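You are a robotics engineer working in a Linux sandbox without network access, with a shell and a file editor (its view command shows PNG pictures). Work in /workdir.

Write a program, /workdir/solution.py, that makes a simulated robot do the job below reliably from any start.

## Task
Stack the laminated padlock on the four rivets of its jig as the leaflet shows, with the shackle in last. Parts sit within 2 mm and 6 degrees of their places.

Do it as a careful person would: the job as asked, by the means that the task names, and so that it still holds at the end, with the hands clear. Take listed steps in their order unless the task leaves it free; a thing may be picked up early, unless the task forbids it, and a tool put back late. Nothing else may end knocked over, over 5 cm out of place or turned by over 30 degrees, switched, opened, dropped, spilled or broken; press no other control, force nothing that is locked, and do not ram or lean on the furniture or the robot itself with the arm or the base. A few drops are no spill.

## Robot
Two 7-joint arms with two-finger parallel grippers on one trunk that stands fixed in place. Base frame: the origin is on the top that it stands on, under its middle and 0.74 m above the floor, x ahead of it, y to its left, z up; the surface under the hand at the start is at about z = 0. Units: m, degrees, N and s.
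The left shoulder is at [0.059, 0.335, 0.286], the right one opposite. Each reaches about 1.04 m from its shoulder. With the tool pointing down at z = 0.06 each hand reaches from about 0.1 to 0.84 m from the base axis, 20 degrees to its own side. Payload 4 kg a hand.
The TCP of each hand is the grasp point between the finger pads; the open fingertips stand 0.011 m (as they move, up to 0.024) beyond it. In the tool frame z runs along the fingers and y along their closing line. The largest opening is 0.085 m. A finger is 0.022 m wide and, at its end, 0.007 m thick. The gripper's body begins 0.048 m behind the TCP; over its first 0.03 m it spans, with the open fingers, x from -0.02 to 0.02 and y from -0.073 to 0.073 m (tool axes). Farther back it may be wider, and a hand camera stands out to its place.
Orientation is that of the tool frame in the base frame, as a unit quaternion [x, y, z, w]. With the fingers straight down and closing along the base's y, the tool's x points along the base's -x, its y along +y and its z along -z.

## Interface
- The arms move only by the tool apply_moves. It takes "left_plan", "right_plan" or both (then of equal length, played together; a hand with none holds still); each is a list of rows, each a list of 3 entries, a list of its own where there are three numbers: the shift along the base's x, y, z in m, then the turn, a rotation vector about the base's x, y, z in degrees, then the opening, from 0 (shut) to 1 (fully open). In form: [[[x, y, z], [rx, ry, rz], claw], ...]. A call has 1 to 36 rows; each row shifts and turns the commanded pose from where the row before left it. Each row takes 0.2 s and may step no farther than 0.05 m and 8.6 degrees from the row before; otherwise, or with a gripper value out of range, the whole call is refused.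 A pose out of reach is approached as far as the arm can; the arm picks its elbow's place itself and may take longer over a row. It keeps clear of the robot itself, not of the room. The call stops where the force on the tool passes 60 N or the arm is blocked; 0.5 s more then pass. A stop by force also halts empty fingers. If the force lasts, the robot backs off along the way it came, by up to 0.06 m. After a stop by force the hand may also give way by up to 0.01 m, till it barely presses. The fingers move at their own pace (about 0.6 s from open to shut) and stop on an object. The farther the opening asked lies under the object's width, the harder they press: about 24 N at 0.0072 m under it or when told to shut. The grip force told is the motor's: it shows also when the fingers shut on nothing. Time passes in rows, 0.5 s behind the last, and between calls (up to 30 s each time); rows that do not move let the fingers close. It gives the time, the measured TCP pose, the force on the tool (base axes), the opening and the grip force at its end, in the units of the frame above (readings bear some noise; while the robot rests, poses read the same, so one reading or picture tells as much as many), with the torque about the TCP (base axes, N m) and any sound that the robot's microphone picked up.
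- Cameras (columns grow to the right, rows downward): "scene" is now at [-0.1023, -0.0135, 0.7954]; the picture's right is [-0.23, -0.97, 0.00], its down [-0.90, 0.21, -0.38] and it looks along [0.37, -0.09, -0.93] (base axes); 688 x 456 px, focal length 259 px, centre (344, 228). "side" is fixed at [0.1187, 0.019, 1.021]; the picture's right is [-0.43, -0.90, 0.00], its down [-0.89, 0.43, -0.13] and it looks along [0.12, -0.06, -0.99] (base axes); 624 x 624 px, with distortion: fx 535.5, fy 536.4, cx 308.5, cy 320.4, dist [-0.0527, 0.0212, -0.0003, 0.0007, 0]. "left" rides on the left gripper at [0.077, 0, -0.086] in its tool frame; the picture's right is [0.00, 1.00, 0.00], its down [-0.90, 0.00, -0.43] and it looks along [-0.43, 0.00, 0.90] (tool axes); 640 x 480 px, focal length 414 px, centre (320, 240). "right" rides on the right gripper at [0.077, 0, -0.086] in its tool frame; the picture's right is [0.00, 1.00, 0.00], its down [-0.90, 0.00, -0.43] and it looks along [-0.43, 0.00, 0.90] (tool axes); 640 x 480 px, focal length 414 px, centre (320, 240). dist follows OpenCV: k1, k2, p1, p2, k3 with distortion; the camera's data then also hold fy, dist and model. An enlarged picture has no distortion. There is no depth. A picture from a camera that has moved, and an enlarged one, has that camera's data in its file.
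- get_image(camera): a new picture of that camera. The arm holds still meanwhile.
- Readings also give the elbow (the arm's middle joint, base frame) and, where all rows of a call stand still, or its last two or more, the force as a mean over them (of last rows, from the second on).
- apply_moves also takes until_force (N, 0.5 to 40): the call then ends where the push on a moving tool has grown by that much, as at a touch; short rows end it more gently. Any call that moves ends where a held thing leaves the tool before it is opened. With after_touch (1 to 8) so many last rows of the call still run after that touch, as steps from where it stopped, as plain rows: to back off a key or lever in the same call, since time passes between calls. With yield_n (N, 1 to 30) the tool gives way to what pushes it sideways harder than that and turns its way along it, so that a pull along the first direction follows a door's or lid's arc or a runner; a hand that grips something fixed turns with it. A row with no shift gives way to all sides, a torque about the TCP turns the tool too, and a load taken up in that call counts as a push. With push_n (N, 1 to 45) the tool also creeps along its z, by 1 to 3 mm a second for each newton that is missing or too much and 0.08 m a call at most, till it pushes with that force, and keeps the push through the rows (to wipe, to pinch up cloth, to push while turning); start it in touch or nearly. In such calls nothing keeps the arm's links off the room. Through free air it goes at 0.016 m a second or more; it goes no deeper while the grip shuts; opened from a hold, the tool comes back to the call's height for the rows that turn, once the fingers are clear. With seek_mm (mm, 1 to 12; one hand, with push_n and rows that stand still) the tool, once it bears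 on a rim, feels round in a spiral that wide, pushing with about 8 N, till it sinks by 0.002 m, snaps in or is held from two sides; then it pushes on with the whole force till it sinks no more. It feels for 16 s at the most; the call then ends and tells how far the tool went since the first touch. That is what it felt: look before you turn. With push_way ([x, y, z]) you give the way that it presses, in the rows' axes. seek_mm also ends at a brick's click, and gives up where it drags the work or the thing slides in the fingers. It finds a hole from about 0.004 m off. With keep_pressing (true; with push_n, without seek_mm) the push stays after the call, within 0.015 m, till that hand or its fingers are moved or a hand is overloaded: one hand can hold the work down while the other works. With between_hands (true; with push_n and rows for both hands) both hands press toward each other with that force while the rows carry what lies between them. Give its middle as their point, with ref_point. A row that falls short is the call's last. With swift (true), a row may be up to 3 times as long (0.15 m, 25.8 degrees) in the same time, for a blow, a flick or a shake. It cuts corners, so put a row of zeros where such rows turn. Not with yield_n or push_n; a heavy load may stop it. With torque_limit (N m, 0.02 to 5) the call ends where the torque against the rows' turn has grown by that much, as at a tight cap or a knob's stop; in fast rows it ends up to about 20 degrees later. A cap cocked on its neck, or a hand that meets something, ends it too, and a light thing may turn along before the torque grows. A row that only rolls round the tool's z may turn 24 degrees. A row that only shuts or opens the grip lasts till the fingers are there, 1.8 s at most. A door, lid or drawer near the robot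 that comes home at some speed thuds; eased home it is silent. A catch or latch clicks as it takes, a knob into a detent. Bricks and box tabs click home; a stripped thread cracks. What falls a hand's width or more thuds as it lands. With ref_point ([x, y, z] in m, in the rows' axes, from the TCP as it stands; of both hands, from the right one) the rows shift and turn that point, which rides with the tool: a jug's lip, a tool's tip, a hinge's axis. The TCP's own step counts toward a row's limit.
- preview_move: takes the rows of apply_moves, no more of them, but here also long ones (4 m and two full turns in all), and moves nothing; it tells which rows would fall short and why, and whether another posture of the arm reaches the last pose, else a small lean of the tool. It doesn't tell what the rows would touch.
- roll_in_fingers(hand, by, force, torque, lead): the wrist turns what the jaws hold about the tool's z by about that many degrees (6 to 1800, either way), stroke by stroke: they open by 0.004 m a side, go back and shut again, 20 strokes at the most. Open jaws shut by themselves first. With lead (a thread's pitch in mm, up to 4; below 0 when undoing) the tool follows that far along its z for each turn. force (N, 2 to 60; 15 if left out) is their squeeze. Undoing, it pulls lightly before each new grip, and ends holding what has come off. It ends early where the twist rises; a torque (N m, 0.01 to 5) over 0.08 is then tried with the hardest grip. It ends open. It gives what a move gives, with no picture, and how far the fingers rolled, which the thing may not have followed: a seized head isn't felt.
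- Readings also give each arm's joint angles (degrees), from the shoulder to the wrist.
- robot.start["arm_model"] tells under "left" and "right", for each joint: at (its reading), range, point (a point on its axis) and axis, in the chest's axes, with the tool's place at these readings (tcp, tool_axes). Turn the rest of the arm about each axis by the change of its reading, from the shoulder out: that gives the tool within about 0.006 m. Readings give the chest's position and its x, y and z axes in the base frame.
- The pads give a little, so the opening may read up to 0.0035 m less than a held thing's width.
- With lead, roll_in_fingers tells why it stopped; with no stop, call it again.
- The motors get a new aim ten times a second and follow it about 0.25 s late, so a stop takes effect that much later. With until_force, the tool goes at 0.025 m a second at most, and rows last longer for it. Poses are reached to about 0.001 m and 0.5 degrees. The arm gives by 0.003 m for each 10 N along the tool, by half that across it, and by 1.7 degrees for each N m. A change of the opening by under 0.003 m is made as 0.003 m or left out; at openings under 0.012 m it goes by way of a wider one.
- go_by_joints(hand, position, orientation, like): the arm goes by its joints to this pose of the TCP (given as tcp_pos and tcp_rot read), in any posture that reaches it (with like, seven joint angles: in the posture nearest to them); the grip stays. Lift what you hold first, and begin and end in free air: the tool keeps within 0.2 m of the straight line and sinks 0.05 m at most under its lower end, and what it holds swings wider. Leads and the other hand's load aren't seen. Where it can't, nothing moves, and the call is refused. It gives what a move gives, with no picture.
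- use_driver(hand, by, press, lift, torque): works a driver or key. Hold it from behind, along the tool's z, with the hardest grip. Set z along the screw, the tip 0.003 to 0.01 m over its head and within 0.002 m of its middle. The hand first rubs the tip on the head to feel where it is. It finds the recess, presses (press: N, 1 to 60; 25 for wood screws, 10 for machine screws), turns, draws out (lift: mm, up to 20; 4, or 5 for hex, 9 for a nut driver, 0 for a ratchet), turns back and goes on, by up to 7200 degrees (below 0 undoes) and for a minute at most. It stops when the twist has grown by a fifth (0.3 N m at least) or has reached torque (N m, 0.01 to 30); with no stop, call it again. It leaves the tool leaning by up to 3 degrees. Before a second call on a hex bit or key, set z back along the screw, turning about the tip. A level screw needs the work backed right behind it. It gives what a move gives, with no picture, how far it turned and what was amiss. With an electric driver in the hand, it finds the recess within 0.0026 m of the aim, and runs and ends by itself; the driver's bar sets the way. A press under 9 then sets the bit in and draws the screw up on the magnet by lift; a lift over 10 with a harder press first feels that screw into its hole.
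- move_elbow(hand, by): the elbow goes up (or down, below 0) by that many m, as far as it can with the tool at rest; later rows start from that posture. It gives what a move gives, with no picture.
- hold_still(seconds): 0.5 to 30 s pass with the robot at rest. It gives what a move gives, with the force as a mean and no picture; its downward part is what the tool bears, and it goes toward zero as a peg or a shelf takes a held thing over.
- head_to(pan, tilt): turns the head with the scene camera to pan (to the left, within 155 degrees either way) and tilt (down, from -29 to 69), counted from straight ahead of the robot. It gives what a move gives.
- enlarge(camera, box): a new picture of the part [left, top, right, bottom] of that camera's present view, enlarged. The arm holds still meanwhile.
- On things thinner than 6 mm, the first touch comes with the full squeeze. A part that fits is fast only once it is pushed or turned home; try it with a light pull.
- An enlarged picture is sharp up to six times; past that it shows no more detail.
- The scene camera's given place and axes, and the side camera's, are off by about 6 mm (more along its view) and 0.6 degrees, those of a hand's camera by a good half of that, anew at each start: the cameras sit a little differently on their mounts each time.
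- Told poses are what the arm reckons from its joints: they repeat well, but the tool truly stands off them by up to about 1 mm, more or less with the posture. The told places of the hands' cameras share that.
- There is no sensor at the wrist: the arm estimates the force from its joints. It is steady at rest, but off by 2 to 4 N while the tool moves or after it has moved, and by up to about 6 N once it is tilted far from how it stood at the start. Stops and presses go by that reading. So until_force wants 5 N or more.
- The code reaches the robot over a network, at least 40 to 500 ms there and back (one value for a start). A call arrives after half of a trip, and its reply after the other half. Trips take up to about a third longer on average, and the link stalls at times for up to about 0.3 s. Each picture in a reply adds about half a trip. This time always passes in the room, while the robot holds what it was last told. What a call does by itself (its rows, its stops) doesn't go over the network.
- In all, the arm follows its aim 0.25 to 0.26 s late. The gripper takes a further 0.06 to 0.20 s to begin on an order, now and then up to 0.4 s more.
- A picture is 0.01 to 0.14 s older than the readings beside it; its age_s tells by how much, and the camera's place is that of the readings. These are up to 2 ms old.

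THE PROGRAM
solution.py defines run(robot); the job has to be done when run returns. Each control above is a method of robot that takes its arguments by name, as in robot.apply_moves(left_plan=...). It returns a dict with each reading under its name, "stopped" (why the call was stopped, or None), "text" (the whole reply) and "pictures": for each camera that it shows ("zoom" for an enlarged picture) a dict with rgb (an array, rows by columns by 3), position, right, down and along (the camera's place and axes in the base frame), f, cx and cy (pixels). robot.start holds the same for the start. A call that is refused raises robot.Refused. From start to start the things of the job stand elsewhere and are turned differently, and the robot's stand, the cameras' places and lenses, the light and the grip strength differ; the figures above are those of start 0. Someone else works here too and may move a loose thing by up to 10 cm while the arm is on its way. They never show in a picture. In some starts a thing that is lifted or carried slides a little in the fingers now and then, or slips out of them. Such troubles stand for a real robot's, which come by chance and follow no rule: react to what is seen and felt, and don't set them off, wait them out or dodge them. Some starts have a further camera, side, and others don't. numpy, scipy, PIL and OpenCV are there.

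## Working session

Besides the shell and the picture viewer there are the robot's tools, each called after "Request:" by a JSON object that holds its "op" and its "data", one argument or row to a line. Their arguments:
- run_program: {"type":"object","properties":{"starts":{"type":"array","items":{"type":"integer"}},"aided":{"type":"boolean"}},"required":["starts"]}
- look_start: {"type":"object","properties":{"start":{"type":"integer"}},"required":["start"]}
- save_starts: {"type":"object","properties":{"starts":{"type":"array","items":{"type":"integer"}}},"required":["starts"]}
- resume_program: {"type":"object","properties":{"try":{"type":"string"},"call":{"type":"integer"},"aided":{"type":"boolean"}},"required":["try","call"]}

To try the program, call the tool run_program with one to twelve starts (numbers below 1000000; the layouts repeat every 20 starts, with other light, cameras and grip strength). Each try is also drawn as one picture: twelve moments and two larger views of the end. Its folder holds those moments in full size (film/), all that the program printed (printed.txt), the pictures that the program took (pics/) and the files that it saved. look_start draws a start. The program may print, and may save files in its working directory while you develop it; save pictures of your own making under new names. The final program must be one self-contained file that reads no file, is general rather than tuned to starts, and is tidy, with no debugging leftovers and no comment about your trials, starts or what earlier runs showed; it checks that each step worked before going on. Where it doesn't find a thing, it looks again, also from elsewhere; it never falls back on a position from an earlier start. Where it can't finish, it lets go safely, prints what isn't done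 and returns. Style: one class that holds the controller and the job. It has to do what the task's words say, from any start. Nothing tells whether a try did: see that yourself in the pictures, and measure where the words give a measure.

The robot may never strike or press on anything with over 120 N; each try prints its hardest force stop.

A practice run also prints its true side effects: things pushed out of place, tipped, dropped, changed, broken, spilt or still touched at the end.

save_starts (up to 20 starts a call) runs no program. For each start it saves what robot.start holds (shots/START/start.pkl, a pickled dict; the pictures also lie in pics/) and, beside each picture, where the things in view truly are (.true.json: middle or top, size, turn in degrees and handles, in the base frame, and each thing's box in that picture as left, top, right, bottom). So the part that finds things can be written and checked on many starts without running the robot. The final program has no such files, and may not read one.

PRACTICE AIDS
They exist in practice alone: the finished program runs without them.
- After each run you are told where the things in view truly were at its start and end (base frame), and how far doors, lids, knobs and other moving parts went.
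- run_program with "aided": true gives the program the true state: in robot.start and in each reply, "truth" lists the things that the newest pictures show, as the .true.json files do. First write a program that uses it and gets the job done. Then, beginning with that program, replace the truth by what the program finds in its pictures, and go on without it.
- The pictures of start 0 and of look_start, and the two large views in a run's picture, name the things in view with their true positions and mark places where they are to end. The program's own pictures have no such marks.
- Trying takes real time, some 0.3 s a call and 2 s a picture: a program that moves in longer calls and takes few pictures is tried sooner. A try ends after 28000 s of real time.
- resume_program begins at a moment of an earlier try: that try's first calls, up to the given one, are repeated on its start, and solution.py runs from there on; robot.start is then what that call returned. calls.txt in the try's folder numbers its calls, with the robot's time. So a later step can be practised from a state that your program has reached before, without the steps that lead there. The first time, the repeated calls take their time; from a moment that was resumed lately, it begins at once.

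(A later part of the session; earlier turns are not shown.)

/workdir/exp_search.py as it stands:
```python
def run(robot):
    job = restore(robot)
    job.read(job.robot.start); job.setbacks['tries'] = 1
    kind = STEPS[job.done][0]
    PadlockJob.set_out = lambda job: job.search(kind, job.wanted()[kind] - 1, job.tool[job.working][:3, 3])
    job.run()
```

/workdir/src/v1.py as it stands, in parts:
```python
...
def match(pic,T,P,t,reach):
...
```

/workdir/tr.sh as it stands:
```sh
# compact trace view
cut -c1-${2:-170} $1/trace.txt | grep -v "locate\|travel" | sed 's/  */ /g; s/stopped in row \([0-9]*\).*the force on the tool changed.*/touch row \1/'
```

```bash
cd /workdir && sh tr.sh $(ls -d runs/*_start222 | tail -1) 130 | grep -v "ok False\|ELBOW" | head -24; python3 resume.py runs/044_start224 65 exp_search.py
```

```text
 plan body plate [262.4 107.1 9. ] right (0, 0, 2) [-1 0 0] w64 t0 s0 cost 3.6 final True yaw -181>-180 ok True
 recognise p1 body plate 0.92 [262.3 108. 14.2 89.4 0.2 0.7]
 move right t=140.8 ok [ 0.8 -0.4 -0.5 0.3 0.1 0.2] F [-0.2, 0.0, -0.6] w 75.2 
 squeeze t=142.4 w 64.0 force 36.6
 pick [ -0.8 0. 17.3 -89.8 -0.3 -179.5] w 64.0 jig [285.6 -31. 0.2 89.9 0. 0. ]
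 measure [ 0. -0. 17.1 -89.9 -0.1 -179.2] w 64.0 jig [284.2 -29.9 1.1 90.1 0. 0. ]
 move right t=154.1 SHORT [0.5 0.3 3.6 0.2 0.1 0. ] F [-1.3, 0.2, 0.9] w 64.0 stopped in row 28 (right hand): the force on the 
 lower True
 confirm True
 insert None
ADD body plate 23 True t=157.5 cpu=5
 plan body plate [192.2 108.4 17. ] right (0, 0, 2) [-1 0 0] w64 t0 s0 cost 0.0 final True yaw -181>-180 ok True
 recognise p4 body plate 0.90 [190.1 108.7 14.2 89.3 -0.1 0.8]
 move right t=169.3 ok [ 0.4 -0.4 -1. -0.1 -0.3 -0.4] F [-0.8, 0.7, 0.4] w 74.9 
 squeeze t=171.1 w 64.0 force 37.6
 pick [ -0.5 -0. 16.8 -90.4 0.1 -178.9] w 64.0 jig [284. -29.4 1.6 89.8 0. 0. ]
 measure [ 0.7 -0. 16.4 -90. -0.4 -179.5] w 64.0 jig [283. -29.3 1.6 89.8 0. 0. ]
 move right t=182.3 ok [ 0.5 -0.1 2.1 0.1 0.3 -0. ] F [-2.1, -0.5, 2.9] w 64.0 
 lower True
 confirm True
 insert None
ADD body plate 27 True t=185.4 cpu=8
 plan body plate [266. 200.9 17. ] right (0, 0, 2) [-1 0 0] w64 t0 s0 cost 0.0 final True yaw -181>-180 ok True
 recognise p7 body plate 0.81 [263.2 201.8 13.5 88.9 -1. 1.3]
208 397.1 s get_image
```

Request:
{"op": "resume_program", "data": {
  "try": "runs/044_start224",
  "call": 208,
  "aided": true
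}}

```text
start 224: the program ran to its end; ended at 603 s after 75 calls; force stops 0; side effects: none; picture: runs/047_start224/film.png
truly, at the start (base frame, m): blue bumper middle [0.233, -0.141, 0.021], turned -93.0 degrees; silver body plate middle [0.25, 0.132, 0.019], turned -86.0 degrees; silver body plate middle [0.386, 0.237, 0.019], turned -86.0 degrees; silver body plate middle [0.236, 0.32, 0.019], turned -86.0 degrees; silver body plate middle [0.322, 0.138, 0.019], turned -86.0 degrees; silver body plate middle [0.314, 0.231, 0.019], turned -86.0 degrees; black window plate middle [0.393, 0.143, 0.019], turned -86.0 degrees; black window plate middle [0.307, 0.325, 0.019], turned -86.0 degrees; black window plate middle [0.305, -0.145, 0.019], turned -93.0 degrees; gold top plate middle [0.243, 0.226, 0.019], turned -86.0 degrees; gold top plate middle [0.379, 0.33, 0.019], turned -86.0 degrees; brass lock core middle [0.201, -0.264, 0.026], turned 86.0 degrees; red locking bar middle [0.299, -0.233, 0.015], turned -93.0 degrees; loose shackle middle [0.374, -0.185, 0.045], turned -93.0 degrees; laminated padlock leaflet middle [0.569, 0.035, 0.133], turned -92.0 degrees; rivet jig middle [0.335, 0.02, 0.034], turned -90.0 degrees
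truly, at the end (base frame, m): blue bumper middle [0.335, 0.02, 0.02], turned -90.0 degrees; silver body plate middle [0.335, 0.02, 0.037], turned -89.0 degrees; silver body plate middle [0.335, 0.02, 0.041], turned -89.0 degrees; silver body plate middle [0.335, 0.02, 0.029], turned -90.0 degrees; silver body plate middle [0.336, 0.02, 0.025], turned -90.0 degrees; silver body plate middle [0.335, 0.02, 0.033], turned -89.0 degrees; black window plate middle [0.336, 0.02, 0.049], turned -90.0 degrees; black window plate middle [0.336, 0.02, 0.053], turned -90.0 degrees; black window plate middle [0.335, 0.02, 0.045], turned -90.0 degrees; gold top plate middle [0.336, 0.02, 0.057], turned -90.0 degrees; gold top plate middle [0.336, 0.02, 0.061], turned -90.0 degrees; brass lock core middle [0.335, 0.02, 0.033], turned 101.0 degrees; red locking bar middle [0.336, 0.02, 0.049], turned -90.0 degrees; loose shackle middle [0.336, 0.02, 0.079], turned -90.0 degrees; plate board middle [0.314, 0.231, 0.009], turned -86.0 degrees; padlock parts board middle [0.302, -0.181, 0.012], turned -93.0 degrees
The padlock is stacked.
```

```bash
cd /workdir && cp src/main_final039.py solution.py; sh tr.sh $(ls -d runs/*_start224 | tail -1) 130 | grep -v "ok False\|ELBOW" | head -50
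```

```text
 scan right (None,) [397.3 3.6 219.5] missing {'window plate': 1} leaflet [473.4 36. 0. -1.5 -63. -0. ] mount [[-1.77, 
 scan right (None,) [454. 66.3 269.1] missing {'window plate': 1} leaflet [475.2 89.9 0. -1.5 -63. -0. ] mount [[-1.77, 
 scan right (None,) [356.9 -66.2 269.5] missing {'window plate': 1} leaflet [475.2 89.9 0. -1.5 -63. -0. ] mount [[-1.77, 
 confirm False
 rummage p6 window plate missing {'window plate': 1} [ 373.6 -185.4 9. 86.7 0. 0.1]
 confirm False
 rummage p9 window plate missing {'window plate': 1} [ 373.6 -185.4 9. 86.7 0. 0.1]
 rummage p11 window plate missing {} [338.2 76. 24.1 94.1 44.9 -0.4]
 scan right ('window plate',) [396.6 3.3 220.1] missing {} leaflet [475.2 89.9 0. -1.5 -63. -0. ] mount [[-1.77, -3.34, 
 plan window plate [338.2 76. 24.1] right (0, 0, 2) [ 0 -1 0] w34 t32 s0 cost 12.8 final True yaw -86>-90 ok True
 recognise p12 window plate 0.59 [337.2 75.1 21.6 95. 43.5 -1.9]
 move right t=517.6 ok [-0.4 -0.1 -0.3 0.1 0.2 -0. ] F [2.4, 0.0, 1.8] w 44.8 
 squeeze t=519.2 w 34.0 force 18.2
 pick [ 5.3 0. 22. 0.1 -11.7 179.8] w 34.0 jig [335.4 21. 0.5 90.3 0. 0. ]
 measure [ 5. -0.1 21.5 0.1 -12.5 -178.8] w 34.0 jig [335.4 21.2 0.6 90.4 0. 0. ]
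 move right t=526.9 ok [ 0.2 -0.1 0.3 -0.3 0. -0.1] F [-0.7, -0.8, 1.7] w 34.0 
 lower True
 confirm True
 insert None
ADD window plate 51 True t=529.3 cpu=197
 plan top plate [242.3 225.1 17. ] right (0, 0, 2) [-1 0 0] w64 t0 s0 cost 0.7 final True yaw -176>-179 ok True
 recognise p15 top plate 0.92 [241.9 227.2 17.1 94.6 -0. 0. ]
 move right t=540.4 ok [ 0.4 -0.2 -1.1 -0.1 -0.1 0. ] F [1.7, -1.1, 1.0] w 75.2 
 squeeze t=542.0 w 64.0 force 18.1
 pick [ -0.4 -0. 13.4 -90. 0.1 -179.9] w 64.0 jig [335.7 20.2 0.7 90.6 0. 0. ]
 measure [ -0.6 -0.1 14. -89.7 0.2 -179.3] w 64.0 jig [334.3 21. 1.5 90.8 0. 0. ]
 move right t=549.7 ok [ 0.6 0.3 0.9 0. 0.1 -0.6] F [2.2, -0.2, 4.2] w 64.0 
 lower True
 confirm True
 insert None
ADD top plate 55 True t=551.9 cpu=198
 plan top plate [379.3 329.7 9. ] right (0, 0, 2) [-1 0 0] w64 t-10 s0 cost 5.7 final True yaw -176>-180 ok True
 recognise p18 top plate 0.87 [377.6 332.2 17. 94.6 -0. 0. ]
 move right t=562.5 ok [ 0. 0.6 -0.1 0.1 0.1 -0.3] F [-0.5, -0.3, 0.0] w 75.2 
 squeeze t=563.9 w 64.0 force 18.5
 pick [ -0.4 0. 16.2 -90.3 -0. -170.1] w 64.0 jig [334.5 21.5 0. 90.3 0. 0. ]
 measure [ -0.4 -0.1 16.3 -90.1 -0.2 -169.5] w 64.0 jig [335. 21.4 -0.2 90.4 0. 0. ]
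 move right t=571.8 ok [ 0.3 0.1 1.8 0.1 0. -0.2] F [0.8, -0.8, 3.4] w 64.0 
 lower True
 confirm True
 insert None
ADD top plate 59 True t=574.0 cpu=200
 plan shackle [ 373.6 -185.4 9. ] right (0, 0, 40) [-1 0 0] w47.6 t0 s0 cost 0.4 final True yaw -183>-180 ok True
 recognise p21 shackle 0.83 [ 374.8 -184. 9. 86.8 -0. 0. ]
 move right t=584.6 ok [ 1.1 -0. -0.4 0.1 0.2 0. ] F [0.9, -1.1, -1.1] w 58.4 
 squeeze t=586.0 w 47.6 force 18.3
 pick [ -0.9 0.1 52.2 -90. -0.1 179.8] w 47.6 jig [334.9 20.5 0.1 90.4 0. 0. ]
 measure [ -1.2 -0. 53.6 -89.8 -0.1 -179.8] w 47.6 jig [335.3 21.3 0.2 90.3 0. 0. ]
 move right t=594.6 ok [ 0.4 0.1 2.6 0.2 0.3 -0.2] F [0.4, -0.3, 5.1] w 47.6 
 lower True
```

```bash
cd /workdir && sed -i "s/job.wanted()\[kind\] - 1/0/" exp_search.py; grep "scan right" runs/044_start222/trace.txt | head -2 | sed 's/.*mount//'; sh tr.sh runs/044_start222 130 | grep -v "ELBOW" | awk '/plan bumper/{f=1} f' | head -22; python3 - <<'E'
import glob,re,numpy as np
for f in sorted(glob.glob('runs/033*/trace.txt')+glob.glob('runs/044*/trace.txt')):
    z={'left':[],'right':[]}; j={'left':[],'right':[]}; h=None
    for l in open(f):
        m=re.match(r'  plan .*\] (left|right)',l)
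        if m: h=m[1]
        m=re.match(r'  measure \[.*jig \[\s*\S+\s+\S+\s+(\S+)',l)
        if m: j[h].append(float(m[1]))
    print(f[5:17],{k:np.percentile(v,[0,50,100]).round(1).tolist() for k,v in j.items() if v})
E
python3 resume.py runs/044_start222 31 exp_search.py
```

```text
 [[1.37, 1.34, -8.68, -0.01, -0.32, 0.13]]
 [[1.37, 1.34, -8.68, -0.01, -0.32, 0.13], [1.16, 1.53, -8.79, 0.06, -0.18, 0.19]]
 plan bumper [ 174.4 -219.7 17.1] left (0, 0, 3.5) [-1 0 0] w70 t0 s0 cost 4.4 final True yaw 192>180 ok True
 recognise p27 bumper 0.91 [ 171.9 -218.7 17.1 102.1 -0. 0. ]
 move left t=72.0 ok [ 0.8 -0.1 -0.2 -0.2 -0. 0.3] F [-0.5, -0.6, 0.7] w 81.3 
 squeeze t=73.7 w 70.1 force 35.3
 pick [ -0.7 -0. 16.1 -89.7 0.2 180. ] w 70.1 jig [285.1 -30.1 -0. 89.6 -0. 0. ]
 measure [ -1.1 0. 15.8 -89.8 0.2 -179.7] w 70.1 jig [285.4 -30.6 -0.4 89.9 0. 0. ]
 move left t=86.6 ok [-0.2 -0.4 4. 0.1 0.3 -0.4] F [-0.8, 1.7, 6.6] w 70.1 
 lower True
 confirm True
 insert None
ADD bumper 16 True t=90.1 cpu=24
 plan body plate [338. 199.7 17. ] left (0, 0, 2) [-1 0 0] w64 t0 s0 cost 3.6 final True yaw 179>180 ok True
 recognise p30 body plate 0.86 [338. 200.2 16.9 89.1 0. -0. ]
 move left t=100.9 ok [ 0.1 0.1 0.2 -0.3 -0.1 -0. ] F [0.5, -1.5, 0.3] w 74.9 
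 squeeze t=102.7 w 64.0 force 37.2
 pick [ -0.1 -0. 14.7 -90. 0.3 -179.9] w 64.0 jig [285.6 -31. 0.2 89.9 0. 0. ]
 move left t=108.9 SHORT [-0.5 -1.1 54.7 0.2 0.1 -0.4] F [-1.1, 0.4, -0.4] w 53.6 left the tool (injected) [75.9, 27.8, 25.4
LOST body plate after 6.2s, moved [ -53.2 -233. 113.9], to jig [ -0.4 -1. 145.4]
 set_down False
 insert None
 scan left (None,) [317.4 -32.2 219.5] missing {'body plate': 1} leaflet [414. -84.2 0. -0.5 -63. -0. ] mount [[-2.23, 1.4
 scan left (None,) [376.4 46.6 269.8] missing {'body plate': 1} leaflet [414. -84.2 0. -0.5 -63. -0. ] mount [[-2.23, 1.4
033_start403 {'left': [-0.2, -0.1, 0.2], 'right': [-1.3, -0.7, 0.9]}
033_start406 {'left': [-0.9, -0.4, -0.1], 'right': [-1.2, -0.5, 0.5]}
033_start412 {'left': [-0.7, 0.1, 0.2], 'right': [-0.5, 0.0, 1.0]}
033_start413 {'left': [-0.3, 0.1, 0.4], 'right': [-1.0, -0.6, 1.4]}
033_start414 {'left': [0.0, 0.3, 0.4], 'right': [-1.5, -0.4, 1.0]}
033_start415 {'left': [-0.3, 0.3, 0.8], 'right': [-0.9, 0.2, 1.4]}
033_start416 {'left': [-1.4, -0.2, 0.2], 'right': [-1.6, -0.4, 1.1]}
033_start417 {'left': [-1.5, -0.5, 0.3], 'right': [-1.6, -0.4, 1.1]}
033_start418 {'left': [-1.6, 0.2, 0.5], 'right': [-1.6, -0.5, 0.7]}
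033_start419 {'left': [-0.8, -0.3, 0.5], 'right': [-0.9, -0.6, 0.8]}
044_start220 {'left': [-0.2, 0.5, 0.7], 'right': [-0.6, 0.1, 0.8]}
044_start221 {'left': [-0.6, -0.1, 0.5], 'right': [-0.4, 0.5, 1.1]}
044_start222 {'left': [-1.1, -0.6, 0.3], 'right': [0.6, 1.6, 1.6]}
044_start223 {'left': [0.1, 0.3, 0.4], 'right': [-0.2, 0.5, 0.8]}
044_start224 {'left': [-0.8, -0.2, 0.1], 'right': [-0.2, 0.0, 0.8]}
044_start225 {'left': [-0.5, 0.1, 0.4], 'right': [-0.7, 0.1, 0.2]}
044_start226 {'left': [-0.7, 0.2, 0.7], 'right': [-0.4, 0.7, 1.2]}
044_start227 {'left': [-1.6, -1.2, -0.9], 'right': [-1.6, -0.7, -0.1]}
60 116.9 s get_image
```

Request:
{"op": "resume_program", "data": {
  "try": "runs/044_start222",
  "call": 60,
  "aided": true
}}

```text
start 222: the program ran to its end; ended at 622 s after 226 calls; force stops 0; side effects: none; picture: runs/048_start222/film.png
truly, at the start (base frame, m): blue bumper middle [0.172, -0.218, 0.021], turned -78.0 degrees; silver body plate middle [0.192, 0.108, 0.019], turned -91.0 degrees; silver body plate middle [0.337, 0.2, 0.019], turned -91.0 degrees; silver body plate middle [0.195, 0.296, 0.019], turned -91.0 degrees; silver body plate middle [0.264, 0.107, 0.019], turned -91.0 degrees; silver body plate middle [0.265, 0.201, 0.019], turned -91.0 degrees; black window plate middle [0.336, 0.106, 0.019], turned -91.0 degrees; black window plate middle [0.267, 0.295, 0.019], turned -91.0 degrees; black window plate middle [0.243, -0.203, 0.019], turned -78.0 degrees; gold top plate middle [0.193, 0.202, 0.019], turned -91.0 degrees; gold top plate middle [0.339, 0.294, 0.019], turned -91.0 degrees; brass lock core middle [0.182, -0.024, 0.017], turned -130.0 degrees; red locking bar middle [0.276, -0.262,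 0.015], turned 112.0 degrees; loose shackle middle [0.321, -0.223, 0.045], turned -78.0 degrees; laminated padlock leaflet middle [0.511, -0.086, 0.133], turned -90.0 degrees; padlock parts board middle [0.25, -0.238, 0.012], turned -78.0 degrees
truly, at the end (base frame, m): blue bumper middle [0.286, -0.03, 0.02], turned -90.0 degrees; silver body plate middle [0.286, -0.03, 0.033], turned -90.0 degrees; silver body plate middle [0.286, -0.03, 0.025], turned -90.0 degrees; silver body plate middle [0.286, -0.03, 0.041], turned -90.0 degrees; silver body plate middle [0.286, -0.03, 0.029], turned -90.0 degrees; silver body plate middle [0.286, -0.03, 0.037], turned -90.0 degrees; black window plate middle [0.286, -0.03, 0.045], turned -90.0 degrees; black window plate middle [0.286, -0.03, 0.053], turned -90.0 degrees; black window plate middle [0.286, -0.03, 0.049], turned -90.0 degrees; gold top plate middle [0.286, -0.03, 0.057], turned -90.0 degrees; gold top plate middle [0.286, -0.03, 0.061], turned -90.0 degrees; brass lock core middle [0.286, -0.03, 0.033], turned -34.0 degrees; red locking bar middle [0.286, -0.03, 0.049], turned 90.0 degrees; loose shackle middle [0.286, -0.03, 0.079], turned -90.0 degrees; padlock parts board middle [0.25, -0.238, 0.012], turned -78.0 degrees; plate board middle [0.265, 0.201, 0.009], turned -91.0 degrees
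LOST window plate after 2.9s, moved [  9.5  29.3 113.5], to jig [ -34.3 -144.5  146.7]
retry window plate 47; The padlock is stacked.
```

```bash
cd /workdir && cp src/main_final039.py solution.py; sh tr.sh $(ls -d runs/*_start222 | tail -1) 130 | grep -v "ok False\|ELBOW" | head -44
```

```text
 scan left (None,) [348.7 -23.4 220. ] missing {'body plate': 1} leaflet [414. -84.2 0. -0.5 -63. -0. ] mount [[-2.23, 1.4
 scan left (None,) [408.3 46.4 269.2] missing {'body plate': 1} leaflet [413.7 -61.7 0. -0.5 -63. -0. ] mount [[-2.23, 1.4
 scan left (None,) [ 309.6 -102.1 268.5] missing {'body plate': 1} leaflet [413.7 -61.7 0. -0.5 -63. -0. ] mount [[-2.23, 
 confirm False
 rummage p6 body plate missing {} [300.7 -8.5 23.4 83.5 1. -1. ]
 plan body plate [300.7 -8.5 23.4] left (-18, 0, 2) [0 1 0] w34 t0 s-6 cost 10.5 final True yaw 84>90 ok True
 recognise p7 body plate 0.62 [301.1 -6.3 20.4 83.5 0.2 0.5]
 move left t=172.7 ok [ 0.7 -0.7 1. -0.1 0.1 -0.2] F [0.6, 0.3, 4.1] w 45.1 
 squeeze t=174.3 w 33.9 force 36.4
 pick [-24.6 0.1 24.4 179.8 -0.1 179.9] w 33.9 jig [285.3 -30.8 0.6 89.9 0. 0. ]
 measure [ -24.9 -0.4 23.5 -179.1 0. 179.6] w 33.9 jig [285.8 -31. 0.5 89.7 0. 0. ]
 move left t=185.3 SHORT [-0.1 0.6 2.6 -0. 0.1 -0. ] F [0.0, -0.6, 1.2] w 33.9 stopped in row 29 (left hand): the force on 
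 lower True
 confirm True
 insert None
ADD body plate 23 True t=188.6 cpu=74
 plan body plate [262.4 107.1 9. ] right (0, 0, 2) [-1 0 0] w64 t0 s0 cost 3.6 final True yaw -181>-180 ok True
 recognise p10 body plate 0.91 [262.1 107.8 14.4 89.3 -0. 0.6]
 move right t=210.4 ok [ 0.5 -0.5 0.3 0.3 -0. 0.3] F [-1.7, 0.2, -1.9] w 75.2 
 squeeze t=212.1 w 64.0 force 35.6
 pick [ -0.6 0. 14.8 -89.7 -0.3 -179.4] w 64.0 jig [285.8 -31.2 -0.1 89.7 0. 0. ]
 measure [ 0.1 -0. 14.8 -90. -0.4 -179.5] w 64.0 jig [283.9 -30.1 0.5 89.9 0. 0. ]
 move right t=223.0 ok [ 1. 0.7 0.6 -0.2 0.1 0.2] F [-0.9, 0.6, -1.8] w 64.0 
 lower True
 confirm True
 insert None
ADD body plate 27 True t=226.2 cpu=77
 plan body plate [192.2 108.4 17. ] right (0, 0, 2) [-1 0 0] w64 t0 s0 cost 0.0 final True yaw -181>-180 ok True
 recognise p13 body plate 0.86 [190. 108.6 13.2 88.8 -1.2 1.4]
 move right t=237.7 ok [-0.1 -0.2 0.5 -0.1 0. 0. ] F [-1.7, 0.1, -0.5] w 75.5 
 squeeze t=239.4 w 64.0 force 38.4
 pick [ 0.1 -0. 18.3 -90. 0.1 -178.6] w 64.0 jig [284.3 -30. -1.6 90.1 0. 0. ]
 measure [ 0.8 0. 16.6 -89.9 -0.9 -179.1] w 64.0 jig [284.1 -29.9 -1.6 89.9 0. 0. ]
 move right t=250.2 ok [ 0.1 -0.2 1.2 -0.1 0. 0. ] F [-0.8, -0.7, 0.8] w 64.0 
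 lower True
 confirm True
 insert None
ADD body plate 31 True t=253.3 cpu=80
 plan body plate [266. 200.9 17. ] right (0, 0, 2) [-1 0 0] w64 t0 s0 cost 0.0 final True yaw -181>-180 ok True
 recognise p16 body plate 0.91 [263.9 202. 14.9 89.2 -0.2 0.1]
 move right t=265.1 ok [-0.3 -0.1 0.2 -0.2 0. 0.1] F [-0.9, -0.2, -0.7] w 74.9 
 squeeze t=266.9 w 64.0 force 36.9
 pick [ 0.2 -0. 14.7 -89.9 0.2 -179.9] w 64.0 jig [284.5 -29.8 -1.6 90.3 0. 0. ]
 measure [ 0.5 -0. 14.7 -89.9 0.1 -179.4] w 64.0 jig [283.9 -29.8 -1.3 91.6 0. 0. ]
```

```bash
cd /workdir && cp src/main.py src/main_ctx8b.py && cp src/main.py solution.py && awk 'length>110' solution.py | wc -l
```

```text
0
```

Request:
{"op": "run_program", "data": {
  "starts": [511,512,513,514,515,516,517,518,519,525]
}}

```text
start 511: the program ran to its end; ended at 443 s after 235 calls; force stops 0; side effects: none; picture: runs/049_start511/film.png
truly, at the start (base frame, m): blue bumper middle [0.175, -0.239, 0.021], turned -81.0 degrees; silver body plate middle [0.204, 0.091, 0.019], turned -81.0 degrees; silver body plate middle [0.333, 0.206, 0.019], turned -81.0 degrees; silver body plate middle [0.176, 0.277, 0.019], turned -81.0 degrees; silver body plate middle [0.276, 0.102, 0.019], turned -81.0 degrees; silver body plate middle [0.261, 0.195, 0.019], turned -81.0 degrees; black window plate middle [0.347, 0.113, 0.019], turned -81.0 degrees; black window plate middle [0.247, 0.288, 0.019], turned -81.0 degrees; black window plate middle [0.246, -0.228, 0.019], turned -81.0 degrees; gold top plate middle [0.19, 0.184, 0.019], turned -81.0 degrees; gold top plate middle [0.318, 0.299, 0.019], turned -81.0 degrees; brass lock core middle [0.366, -0.119, 0.017], turned 4.0 degrees; red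 locking bar middle [0.262, -0.285, 0.015], turned -170.0 degrees; loose shackle middle [0.323, -0.253, 0.045], turned -81.0 degrees; laminated padlock leaflet middle [0.518, -0.067, 0.133], turned -93.0 degrees; plate board middle [0.261, 0.195, 0.009], turned -81.0 degrees
truly, at the end (base frame, m): blue bumper middle [0.285, -0.029, 0.02], turned -90.0 degrees; silver body plate middle [0.285, -0.03, 0.037], turned -91.0 degrees; silver body plate middle [0.285, -0.03, 0.041], turned -90.0 degrees; silver body plate middle [0.285, -0.03, 0.033], turned -90.0 degrees; silver body plate middle [0.285, -0.03, 0.025], turned -90.0 degrees; silver body plate middle [0.285, -0.029, 0.029], turned -90.0 degrees; black window plate middle [0.285, -0.03, 0.053], turned -90.0 degrees; black window plate middle [0.285, -0.03, 0.045], turned -91.0 degrees; black window plate middle [0.285, -0.03, 0.049], turned -90.0 degrees; gold top plate middle [0.285, -0.03, 0.061], turned -90.0 degrees; gold top plate middle [0.285, -0.03, 0.057], turned -90.0 degrees; brass lock core middle [0.285, -0.03, 0.033], turned 15.0 degrees; red locking bar middle [0.285, -0.029, 0.049], turned 90.0 degrees; loose shackle middle [0.286, -0.03, 0.079], turned -90.0 degrees; padlock parts board middle [0.252, -0.263, 0.012], turned -81.0 degrees; plate board middle [0.261, 0.195, 0.009], turned -81.0 degrees
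The padlock is stacked.

start 512: the program ran to its end; ended at 481 s after 225 calls; force stops 0; side effects: none; picture: runs/049_start512/film.png
truly, at the start (base frame, m): blue bumper middle [0.179, -0.217, 0.021], turned -93.0 degrees; silver body plate middle [0.194, 0.123, 0.019], turned -82.0 degrees; silver body plate middle [0.324, 0.236, 0.019], turned -82.0 degrees; silver body plate middle [0.168, 0.309, 0.019], turned -82.0 degrees; silver body plate middle [0.265, 0.133, 0.019], turned -82.0 degrees; silver body plate middle [0.252, 0.226, 0.019], turned -82.0 degrees; black window plate middle [0.336, 0.142, 0.019], turned -82.0 degrees; black window plate middle [0.239, 0.319, 0.019], turned -82.0 degrees; black window plate middle [0.251, -0.221, 0.019], turned -93.0 degrees; gold top plate middle [0.181, 0.216, 0.019], turned -82.0 degrees; gold top plate middle [0.311, 0.329, 0.019], turned -82.0 degrees; brass lock core middle [0.212, -0.008, 0.017], turned -36.0 degrees; red locking bar middle [0.233, -0.301, 0.015], turned -84.0 degrees; loose shackle middle [0.321, -0.26, 0.045], turned -93.0 degrees; laminated padlock leaflet middle [0.506, -0.006, 0.133], turned -88.0 degrees; rivet jig middle [0.285, -0.03, 0.034], turned -90.0 degrees
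truly, at the end (base frame, m): blue bumper middle [0.285, -0.03, 0.02], turned -90.0 degrees; silver body plate middle [0.285, -0.03, 0.033], turned -90.0 degrees; silver body plate middle [0.285, -0.03, 0.029], turned -90.0 degrees; silver body plate middle [0.285, -0.03, 0.041], turned -90.0 degrees; silver body plate middle [0.285, -0.03, 0.037], turned -90.0 degrees; silver body plate middle [0.285, -0.03, 0.025], turned -90.0 degrees; black window plate middle [0.285, -0.03, 0.053], turned -90.0 degrees; black window plate middle [0.286, -0.03, 0.045], turned -90.0 degrees; black window plate middle [0.285, -0.03, 0.049], turned -90.0 degrees; gold top plate middle [0.285, -0.03, 0.057], turned -90.0 degrees; gold top plate middle [0.286, -0.03, 0.061], turned -90.0 degrees; brass lock core middle [0.285, -0.03, 0.033], turned -8.0 degrees; red locking bar middle [0.286, -0.031, 0.049], turned -90.0 degrees; loose shackle middle [0.286, -0.03, 0.079], turned -90.0 degrees; padlock parts board middle [0.249, -0.256, 0.012], turned -93.0 degrees; plate board middle [0.252, 0.226, 0.009], turned -82.0 degrees
The padlock is stacked.

start 513: the program ran to its end; ended at 428 s after 241 calls; force stops 0; side effects: none; picture: runs/049_start513/film.png
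truly, at the start (base frame, m): blue bumper middle [0.178, -0.205, 0.021], turned -89.0 degrees; silver body plate middle [0.187, 0.113, 0.019], turned -84.0 degrees; silver body plate middle [0.32, 0.221, 0.019], turned -84.0 degrees; silver body plate middle [0.167, 0.3, 0.019], turned -84.0 degrees; silver body plate middle [0.258, 0.12, 0.019], turned -84.0 degrees; silver body plate middle [0.249, 0.214, 0.019], turned -84.0 degrees; black window plate middle [0.33, 0.128, 0.019], turned -84.0 degrees; black window plate middle [0.239, 0.307, 0.019], turned -84.0 degrees; black window plate middle [0.25, -0.204, 0.019], turned -89.0 degrees; gold top plate middle [0.177, 0.206, 0.019], turned -84.0 degrees; gold top plate middle [0.311, 0.315, 0.019], turned -84.0 degrees; brass lock core middle [0.356, -0.103, 0.017], turned -93.0 degrees; red locking bar middle [0.271, -0.297, 0.015], turned 46.0 degrees; loose shackle middle [0.323, -0.239, 0.045], turned -89.0 degrees; laminated padlock leaflet middle [0.511, 0.004, 0.133], turned -95.0 degrees; padlock parts board middle [0.251, -0.24, 0.012], turned -89.0 degrees
truly, at the end (base frame, m): blue bumper middle [0.286, -0.029, 0.02], turned -90.0 degrees; silver body plate middle [0.286, -0.029, 0.029], turned -91.0 degrees; silver body plate middle [0.286, -0.029, 0.033], turned -90.0 degrees; silver body plate middle [0.286, -0.029, 0.041], turned -90.0 degrees; silver body plate middle [0.286, -0.029, 0.025], turned -90.0 degrees; silver body plate middle [0.286, -0.029, 0.037], turned -90.0 degrees; black window plate middle [0.286, -0.03, 0.053], turned -90.0 degrees; black window plate middle [0.286, -0.03, 0.045], turned -90.0 degrees; black window plate middle [0.286, -0.029, 0.049], turned -90.0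 degrees; gold top plate middle [0.286, -0.029, 0.057], turned -91.0 degrees; gold top plate middle [0.286, -0.029, 0.061], turned -91.0 degrees; brass lock core middle [0.286, -0.03, 0.033], turned -33.0 degrees; red locking bar middle [0.286, -0.03, 0.049], turned 90.0 degrees; loose shackle middle [0.287, -0.029, 0.079], turned -91.0 degrees; padlock parts board middle [0.251, -0.24, 0.012], turned -89.0 degrees; plate board middle [0.249, 0.214, 0.009], turned -84.0 degrees
The padlock is stacked.

start 514: the program ran to its end; ended at 405 s after 222 calls; force stops 0; side effects: none; picture: runs/049_start514/film.png
truly, at the start (base frame, m): blue bumper middle [0.185, -0.205, 0.021], turned -87.0 degrees; silver body plate middle [0.177, 0.092, 0.019], turned -94.0 degrees; silver body plate middle [0.328, 0.175, 0.019], turned -94.0 degrees; silver body plate middle [0.191, 0.279, 0.019], turned -94.0 degrees; silver body plate middle [0.249, 0.087, 0.019], turned -94.0 degrees; silver body plate middle [0.256, 0.18, 0.019], turned -94.0 degrees; black window plate middle [0.321, 0.081, 0.019], turned -94.0 degrees; black window plate middle [0.263, 0.274, 0.019], turned -94.0 degrees; black window plate middle [0.257, -0.201, 0.019], turned -87.0 degrees; gold top plate middle [0.184, 0.186, 0.019], turned -94.0 degrees; gold top plate middle [0.335, 0.269, 0.019], turned -94.0 degrees; brass lock core middle [0.4, -0.111, 0.017], turned -164.0 degrees; red locking bar middle [0.309, -0.284, 0.015], turned 95.0 degrees; loose shackle middle [0.331, -0.233, 0.045], turned -87.0 degrees; laminated padlock leaflet middle [0.531, -0.047, 0.133], turned -91.0 degrees; plate board middle [0.256, 0.18, 0.009], turned -94.0 degrees
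truly, at the end (base frame, m): blue bumper middle [0.285, -0.03, 0.02], turned -90.0 degrees; silver body plate middle [0.285, -0.03, 0.033], turned -90.0 degrees; silver body plate middle [0.285, -0.03, 0.025], turned -90.0 degrees; silver body plate middle [0.285, -0.03, 0.037], turned -90.0 degrees; silver body plate middle [0.285, -0.03, 0.029], turned -90.0 degrees; silver body plate middle [0.285, -0.03, 0.041], turned -90.0 degrees; black window plate middle [0.285, -0.03, 0.045], turned -90.0 degrees; black window plate middle [0.285, -0.03, 0.053], turned -90.0 degrees; black window plate middle [0.285, -0.03, 0.049], turned -90.0 degrees; gold top plate middle [0.285, -0.03, 0.057], turned -90.0 degrees; gold top plate middle [0.285, -0.03, 0.061], turned -90.0 degrees; brass lock core middle [0.285, -0.03, 0.033], turned 146.0 degrees; red locking bar middle [0.285, -0.03, 0.049], turned 90.0 degrees; loose shackle middle [0.286, -0.03, 0.079], turned -90.0 degrees; padlock parts board middle [0.259, -0.237, 0.012], turned -87.0 degrees; plate board middle [0.256, 0.18, 0.009], turned -94.0 degrees
The padlock is stacked.

start 515: the program ran to its end; ended at 968 s after 479 calls; force stops 0; side effects: none; picture: runs/049_start515/film.png
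truly, at the start (base frame, m): blue bumper middle [0.222, -0.253, 0.021], turned -86.0 degrees; silver body plate middle [0.214, 0.088, 0.019], turned -99.0 degrees; silver body plate middle [0.37, 0.159, 0.019], turned -99.0 degrees; silver body plate middle [0.242, 0.273, 0.019], turned -99.0 degrees; silver body plate middle [0.285, 0.077, 0.019], turned -99.0 degrees; silver body plate middle [0.299, 0.17, 0.019], turned -99.0 degrees; black window plate middle [0.356, 0.066, 0.019], turned -99.0 degrees; black window plate middle [0.313, 0.263, 0.019], turned -99.0 degrees; black window plate middle [0.293, -0.249, 0.019], turned -86.0 degrees; gold top plate middle [0.228, 0.181, 0.019], turned -99.0 degrees; gold top plate middle [0.384, 0.252, 0.019], turned -99.0 degrees; brass lock core middle [0.54, -0.374, 0.017], turned 41.0 degrees; red locking bar middle [0.305, -0.305, 0.015], turned -1.0 degrees; loose shackle middle [0.368, -0.28, 0.045], turned -86.0 degrees; laminated padlock leaflet middle [0.555, -0.09, 0.133], turned -90.0 degrees; plate board middle [0.299, 0.17, 0.009], turned -99.0 degrees
truly, at the end (base frame, m): blue bumper middle [0.336, -0.08, 0.02], turned -90.0 degrees; silver body plate middle [0.336, -0.08, 0.037], turned -90.0 degrees; silver body plate middle [0.336, -0.08, 0.025], turned -90.0 degrees; silver body plate middle [0.336, -0.08, 0.033], turned -90.0 degrees; silver body plate middle [0.335, -0.08, 0.029], turned -90.0 degrees; silver body plate middle [0.336, -0.08, 0.041], turned -90.0 degrees; black window plate middle [0.335, -0.08, 0.049], turned -90.0 degrees; black window plate middle [0.336, -0.08, 0.045], turned -90.0 degrees; black window plate middle [0.336, -0.08, 0.053], turned -90.0 degrees; gold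 top plate middle [0.336, -0.08, 0.061], turned -90.0 degrees; gold top plate middle [0.336, -0.08, 0.057], turned -90.0 degrees; brass lock core middle [0.336, -0.08, 0.033], turned 11.0 degrees; red locking bar middle [0.336, -0.081, 0.049], turned 91.0 degrees; loose shackle middle [0.336, -0.08, 0.079], turned -90.0 degrees; padlock parts board middle [0.297, -0.286, 0.012], turned -87.0 degrees; plate board middle [0.299, 0.17, 0.009], turned -99.0 degrees
The padlock is stacked.

start 516: the program ran to its end; ended at 488 s after 230 calls; force stops 0; side effects: none; picture: runs/049_start516/film.png
truly, at the start (base frame, m): blue bumper middle [0.187, -0.213, 0.021], turned -88.0 degrees; silver body plate middle [0.183, 0.104, 0.019], turned -95.0 degrees; silver body plate middle [0.335, 0.185, 0.019], turned -95.0 degrees; silver body plate middle [0.2, 0.291, 0.019], turned -95.0 degrees; silver body plate middle [0.254, 0.098, 0.019], turned -95.0 degrees; silver body plate middle [0.263, 0.191, 0.019], turned -95.0 degrees; black window plate middle [0.326, 0.091, 0.019], turned -95.0 degrees; black window plate middle [0.272, 0.285, 0.019], turned -95.0 degrees; black window plate middle [0.259, -0.21, 0.019], turned -88.0 degrees; gold top plate middle [0.191, 0.198, 0.019], turned -95.0 degrees; gold top plate middle [0.343, 0.278, 0.019], turned -95.0 degrees; brass lock core middle [0.37, -0.188, 0.026], turned 151.0 degrees; red locking bar middle [0.263, -0.298, 0.015], turned -88.0 degrees; loose shackle middle [0.333, -0.243, 0.045], turned -88.0 degrees; laminated padlock leaflet middle [0.514, -0.046, 0.133], turned -89.0 degrees; plate board middle [0.263, 0.191, 0.009], turned -95.0 degrees
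truly, at the end (base frame, m): blue bumper middle [0.285, -0.03, 0.02], turned -90.0 degrees; silver body plate middle [0.285, -0.03, 0.037], turned -90.0 degrees; silver body plate middle [0.285, -0.03, 0.025], turned -90.0 degrees; silver body plate middle [0.285, -0.03, 0.033], turned -90.0 degrees; silver body plate middle [0.285, -0.03, 0.029], turned -91.0 degrees; silver body plate middle [0.285, -0.03, 0.041], turned -90.0 degrees; black window plate middle [0.285, -0.03, 0.045], turned -90.0 degrees; black window plate middle [0.285, -0.03, 0.053], turned -90.0 degrees; black window plate middle [0.286, -0.03, 0.049], turned -90.0 degrees; gold top plate middle [0.286, -0.03, 0.057], turned -90.0 degrees; gold top plate middle [0.286, -0.03, 0.061], turned -90.0 degrees; brass lock core middle [0.285, -0.03, 0.033], turned 165.0 degrees; red locking bar middle [0.285, -0.03, 0.049], turned -89.0 degrees; loose shackle middle [0.286, -0.03, 0.079], turned -90.0 degrees; padlock parts board middle [0.261, -0.246, 0.012], turned -88.0 degrees; plate board middle [0.263, 0.191, 0.009], turned -95.0 degrees
The padlock is stacked.

start 517: the program ran to its end; ended at 487 s after 225 calls; force stops 0; side effects: none; picture: runs/049_start517/film.png
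truly, at the start (base frame, m): blue bumper middle [0.284, -0.223, 0.021], turned -88.0 degrees; silver body plate middle [0.274, 0.084, 0.019], turned -91.0 degrees; silver body plate middle [0.42, 0.176, 0.019], turned -91.0 degrees; silver body plate middle [0.277, 0.272, 0.019], turned -91.0 degrees; silver body plate middle [0.346, 0.083, 0.019], turned -91.0 degrees; silver body plate middle [0.348, 0.177, 0.019], turned -91.0 degrees; black window plate middle [0.418, 0.082, 0.019], turned -91.0 degrees; black window plate middle [0.349, 0.271, 0.019], turned -91.0 degrees; black window plate middle [0.356, -0.221, 0.019], turned -88.0 degrees; gold top plate middle [0.276, 0.178, 0.019], turned -91.0 degrees; gold top plate middle [0.421, 0.27, 0.019], turned -91.0 degrees; brass lock core middle [0.414, -0.124, 0.017], turned 102.0 degrees; red locking bar middle [0.354, -0.292, 0.015], turned -124.0 degrees; loose shackle middle [0.429, -0.255, 0.045], turned -88.0 degrees; laminated padlock leaflet middle [0.615, 0.004, 0.133], turned -85.0 degrees; plate board middle [0.348, 0.177, 0.009], turned -91.0 degrees
truly, at the end (base frame, m): blue bumper middle [0.387, -0.03, 0.02], turned -90.0 degrees; silver body plate middle [0.387, -0.03, 0.037], turned -90.0 degrees; silver body plate middle [0.387, -0.03, 0.025], turned -90.0 degrees; silver body plate middle [0.387, -0.03, 0.041], turned -90.0 degrees; silver body plate middle [0.387, -0.03, 0.029], turned -90.0 degrees; silver body plate middle [0.387, -0.03, 0.033], turned -90.0 degrees; black window plate middle [0.387, -0.03, 0.049], turned -90.0 degrees; black window plate middle [0.387, -0.03, 0.045], turned -90.0 degrees; black window plate middle [0.388, -0.031, 0.053], turned -90.0 degrees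; gold top plate middle [0.387, -0.031, 0.061], turned -90.0 degrees; gold top plate middle [0.387, -0.031, 0.057], turned -90.0 degrees; brass lock core middle [0.387, -0.03, 0.033], turned 169.0 degrees; red locking bar middle [0.387, -0.03, 0.049], turned -90.0 degrees; loose shackle middle [0.388, -0.031, 0.079], turned -90.0 degrees; padlock parts board middle [0.357, -0.257, 0.012], turned -88.0 degrees; plate board middle [0.348, 0.177, 0.009], turned -91.0 degrees
The padlock is stacked.

start 518: the program ran to its end; ended at 512 s after 283 calls; force stops 0; side effects: none; picture: runs/049_start518/film.png
truly, at the start (base frame, m): blue bumper middle [0.182, -0.314, 0.021], turned -88.0 degrees; silver body plate middle [0.167, 0.011, 0.019], turned -99.0 degrees; silver body plate middle [0.325, 0.08, 0.019], turned -99.0 degrees; silver body plate middle [0.198, 0.196, 0.019], turned -99.0 degrees; silver body plate middle [0.239, -0.001, 0.019], turned -99.0 degrees; silver body plate middle [0.254, 0.092, 0.019], turned -99.0 degrees; black window plate middle [0.31, -0.013, 0.019], turned -99.0 degrees; black window plate middle [0.269, 0.185, 0.019], turned -99.0 degrees; black window plate middle [0.254, -0.311, 0.019], turned -88.0 degrees; gold top plate middle [0.183, 0.103, 0.019], turned -99.0 degrees; gold top plate middle [0.34, 0.173, 0.019], turned -99.0 degrees; brass lock core middle [0.436, -0.43, 0.017], turned 130.0 degrees; red locking bar middle [0.257, -0.399, 0.015], turned -88.0 degrees; loose shackle middle [0.327, -0.343, 0.045], turned -88.0 degrees; laminated padlock leaflet middle [0.521, -0.131, 0.133], turned -88.0 degrees; padlock parts board middle [0.255, -0.347, 0.012], turned -88.0 degrees
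truly, at the end (base frame, m): blue bumper middle [0.287, -0.13, 0.02], turned -90.0 degrees; silver body plate middle [0.287, -0.13, 0.033], turned -90.0 degrees; silver body plate middle [0.287, -0.13, 0.029], turned -90.0 degrees; silver body plate middle [0.287, -0.13, 0.041], turned -90.0 degrees; silver body plate middle [0.287, -0.13, 0.025], turned -90.0 degrees; silver body plate middle [0.287, -0.13, 0.037], turned -90.0 degrees; black window plate middle [0.287, -0.13, 0.045], turned -90.0 degrees; black window plate middle [0.287, -0.129, 0.053], turned -90.0 degrees; black window plate middle [0.287, -0.13, 0.049], turned -90.0 degrees; gold top plate middle [0.287, -0.13, 0.057], turned -90.0 degrees; gold top plate middle [0.287, -0.13, 0.061], turned -90.0 degrees; brass lock core middle [0.287, -0.13, 0.033], turned -172.0 degrees; red locking bar middle [0.287, -0.13, 0.049], turned -90.0 degrees; loose shackle middle [0.287, -0.13, 0.079], turned -90.0 degrees; padlock parts board middle [0.255, -0.346, 0.012], turned -87.0 degrees
The padlock is stacked.

start 519: the program ran to its end; ended at 625 s after 327 calls; force stops 0; side effects: none; picture: runs/049_start519/film.png
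truly, at the start (base frame, m): blue bumper middle [0.182, -0.19, 0.021], turned -96.0 degrees; silver body plate middle [0.182, 0.12, 0.019], turned -92.0 degrees; silver body plate middle [0.329, 0.21, 0.019], turned -92.0 degrees; silver body plate middle [0.188, 0.308, 0.019], turned -92.0 degrees; silver body plate middle [0.254, 0.118, 0.019], turned -92.0 degrees; silver body plate middle [0.257, 0.212, 0.019], turned -92.0 degrees; black window plate middle [0.326, 0.116, 0.019], turned -92.0 degrees; black window plate middle [0.259, 0.306, 0.019], turned -92.0 degrees; black window plate middle [0.254, -0.197, 0.019], turned -96.0 degrees; gold top plate middle [0.185, 0.214, 0.019], turned -92.0 degrees; gold top plate middle [0.331, 0.304, 0.019], turned -92.0 degrees; brass lock core middle [0.34, -0.358, 0.008], turned -8.0 degrees; red locking bar middle [0.245, -0.285, 0.015], turned -96.0 degrees; loose shackle middle [0.322, -0.24, 0.045], turned -96.0 degrees; laminated padlock leaflet middle [0.52, -0.035, 0.133], turned -92.0 degrees; plate board middle [0.257, 0.212, 0.009], turned -92.0 degrees
truly, at the end (base frame, m): blue bumper middle [0.286, -0.03, 0.02], turned -90.0 degrees; silver body plate middle [0.285, -0.03, 0.041], turned -90.0 degrees; silver body plate middle [0.285, -0.03, 0.037], turned -90.0 degrees; silver body plate middle [0.286, -0.03, 0.029], turned -90.0 degrees; silver body plate middle [0.285, -0.03, 0.025], turned -90.0 degrees; silver body plate middle [0.285, -0.03, 0.033], turned -90.0 degrees; black window plate middle [0.285, -0.03, 0.049], turned -90.0 degrees; black window plate middle [0.285, -0.03, 0.053], turned -90.0 degrees; black window plate middle [0.285, -0.03, 0.045], turned -90.0 degrees;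 gold top plate middle [0.285, -0.03, 0.057], turned -90.0 degrees; gold top plate middle [0.285, -0.03, 0.061], turned -90.0 degrees; brass lock core middle [0.285, -0.03, 0.033], turned -169.0 degrees; red locking bar middle [0.285, -0.03, 0.049], turned -90.0 degrees; loose shackle middle [0.285, -0.03, 0.079], turned -90.0 degrees; padlock parts board middle [0.25, -0.233, 0.012], turned -96.0 degrees; plate board middle [0.257, 0.212, 0.009], turned -92.0 degrees
The padlock is stacked.

start 525: the program ran to its end; ended at 478 s after 233 calls; force stops 0; side effects: none; picture: runs/049_start525/film.png
truly, at the start (base frame, m): blue bumper middle [0.23, -0.321, 0.021], turned -88.0 degrees; silver body plate middle [0.241, 0.013, 0.019], turned -82.0 degrees; silver body plate middle [0.371, 0.125, 0.019], turned -82.0 degrees; silver body plate middle [0.216, 0.199, 0.019], turned -82.0 degrees; silver body plate middle [0.312, 0.022, 0.019], turned -82.0 degrees; silver body plate middle [0.3, 0.116, 0.019], turned -82.0 degrees; black window plate middle [0.383, 0.032, 0.019], turned -82.0 degrees; black window plate middle [0.287, 0.209, 0.019], turned -82.0 degrees; black window plate middle [0.302, -0.319, 0.019], turned -89.0 degrees; gold top plate middle [0.228, 0.106, 0.019], turned -82.0 degrees; gold top plate middle [0.358, 0.218, 0.019], turned -82.0 degrees; brass lock core middle [0.454, -0.465, 0.017], turned 62.0 degrees; red locking bar middle [0.265, -0.402, 0.015], turned -79.0 degrees; loose shackle middle [0.375, -0.353, 0.045], turned -88.0 degrees; laminated padlock leaflet middle [0.564, -0.089, 0.133], turned -86.0 degrees; plate board middle [0.3, 0.116, 0.009], turned -82.0 degrees
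truly, at the end (base frame, m): blue bumper middle [0.336, -0.129, 0.02], turned -90.0 degrees; silver body plate middle [0.336, -0.13, 0.033], turned -90.0 degrees; silver body plate middle [0.336, -0.129, 0.029], turned -90.0 degrees; silver body plate middle [0.336, -0.13, 0.041], turned -90.0 degrees; silver body plate middle [0.336, -0.13, 0.025], turned -90.0 degrees; silver body plate middle [0.336, -0.13, 0.037], turned -90.0 degrees; black window plate middle [0.336, -0.13, 0.045], turned -90.0 degrees; black window plate middle [0.336, -0.129, 0.053], turned -90.0 degrees; black window plate middle [0.336, -0.13, 0.049], turned -90.0 degrees; gold top plate middle [0.336, -0.129, 0.057], turned -90.0 degrees; gold top plate middle [0.336, -0.129, 0.061], turned -90.0 degrees; brass lock core middle [0.336, -0.129, 0.033], turned -33.0 degrees; red locking bar middle [0.336, -0.13, 0.049], turned -90.0 degrees; loose shackle middle [0.337, -0.129, 0.079], turned -89.0 degrees; padlock parts board middle [0.303, -0.355, 0.012], turned -88.0 degrees
The padlock is stacked.
```

```bash
cd /workdir && cmp solution.py src/main.py && echo same && wc -l solution.py && ls runs | tail -15 && for s in 511 512 513 514 515 516 517 518 519 525; do d=$(ls -d runs/049_start$s); echo "== $s"; wc -l < $d/calls.txt; cat $d/printed.txt | head -20; done; head -8 runs/049_start515/calls.txt
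```

```text
same
1472 solution.py
044_start227
045_start510
046_start222
047_start224
048_start222
049_start511
049_start512
049_start513
049_start514
049_start515
049_start516
049_start517
049_start518
049_start519
049_start525
== 511
235
The padlock is stacked.
== 512
225
The padlock is stacked.
== 513
241
The padlock is stacked.
== 514
222
The padlock is stacked.
== 515
479
The padlock is stacked.
== 516
230
The padlock is stacked.
== 517
225
The padlock is stacked.
== 518
283
The padlock is stacked.
== 519
327
The padlock is stacked.
== 525
233
The padlock is stacked.
1 1.2 s apply_moves
2 2.6 s apply_moves
3 5.2 s go_by_joints
4 8.5 s go_by_joints
5 9.8 s apply_moves
6 9.9 s get_image
7 11.4 s enlarge
8 11.9 s enlarge
```

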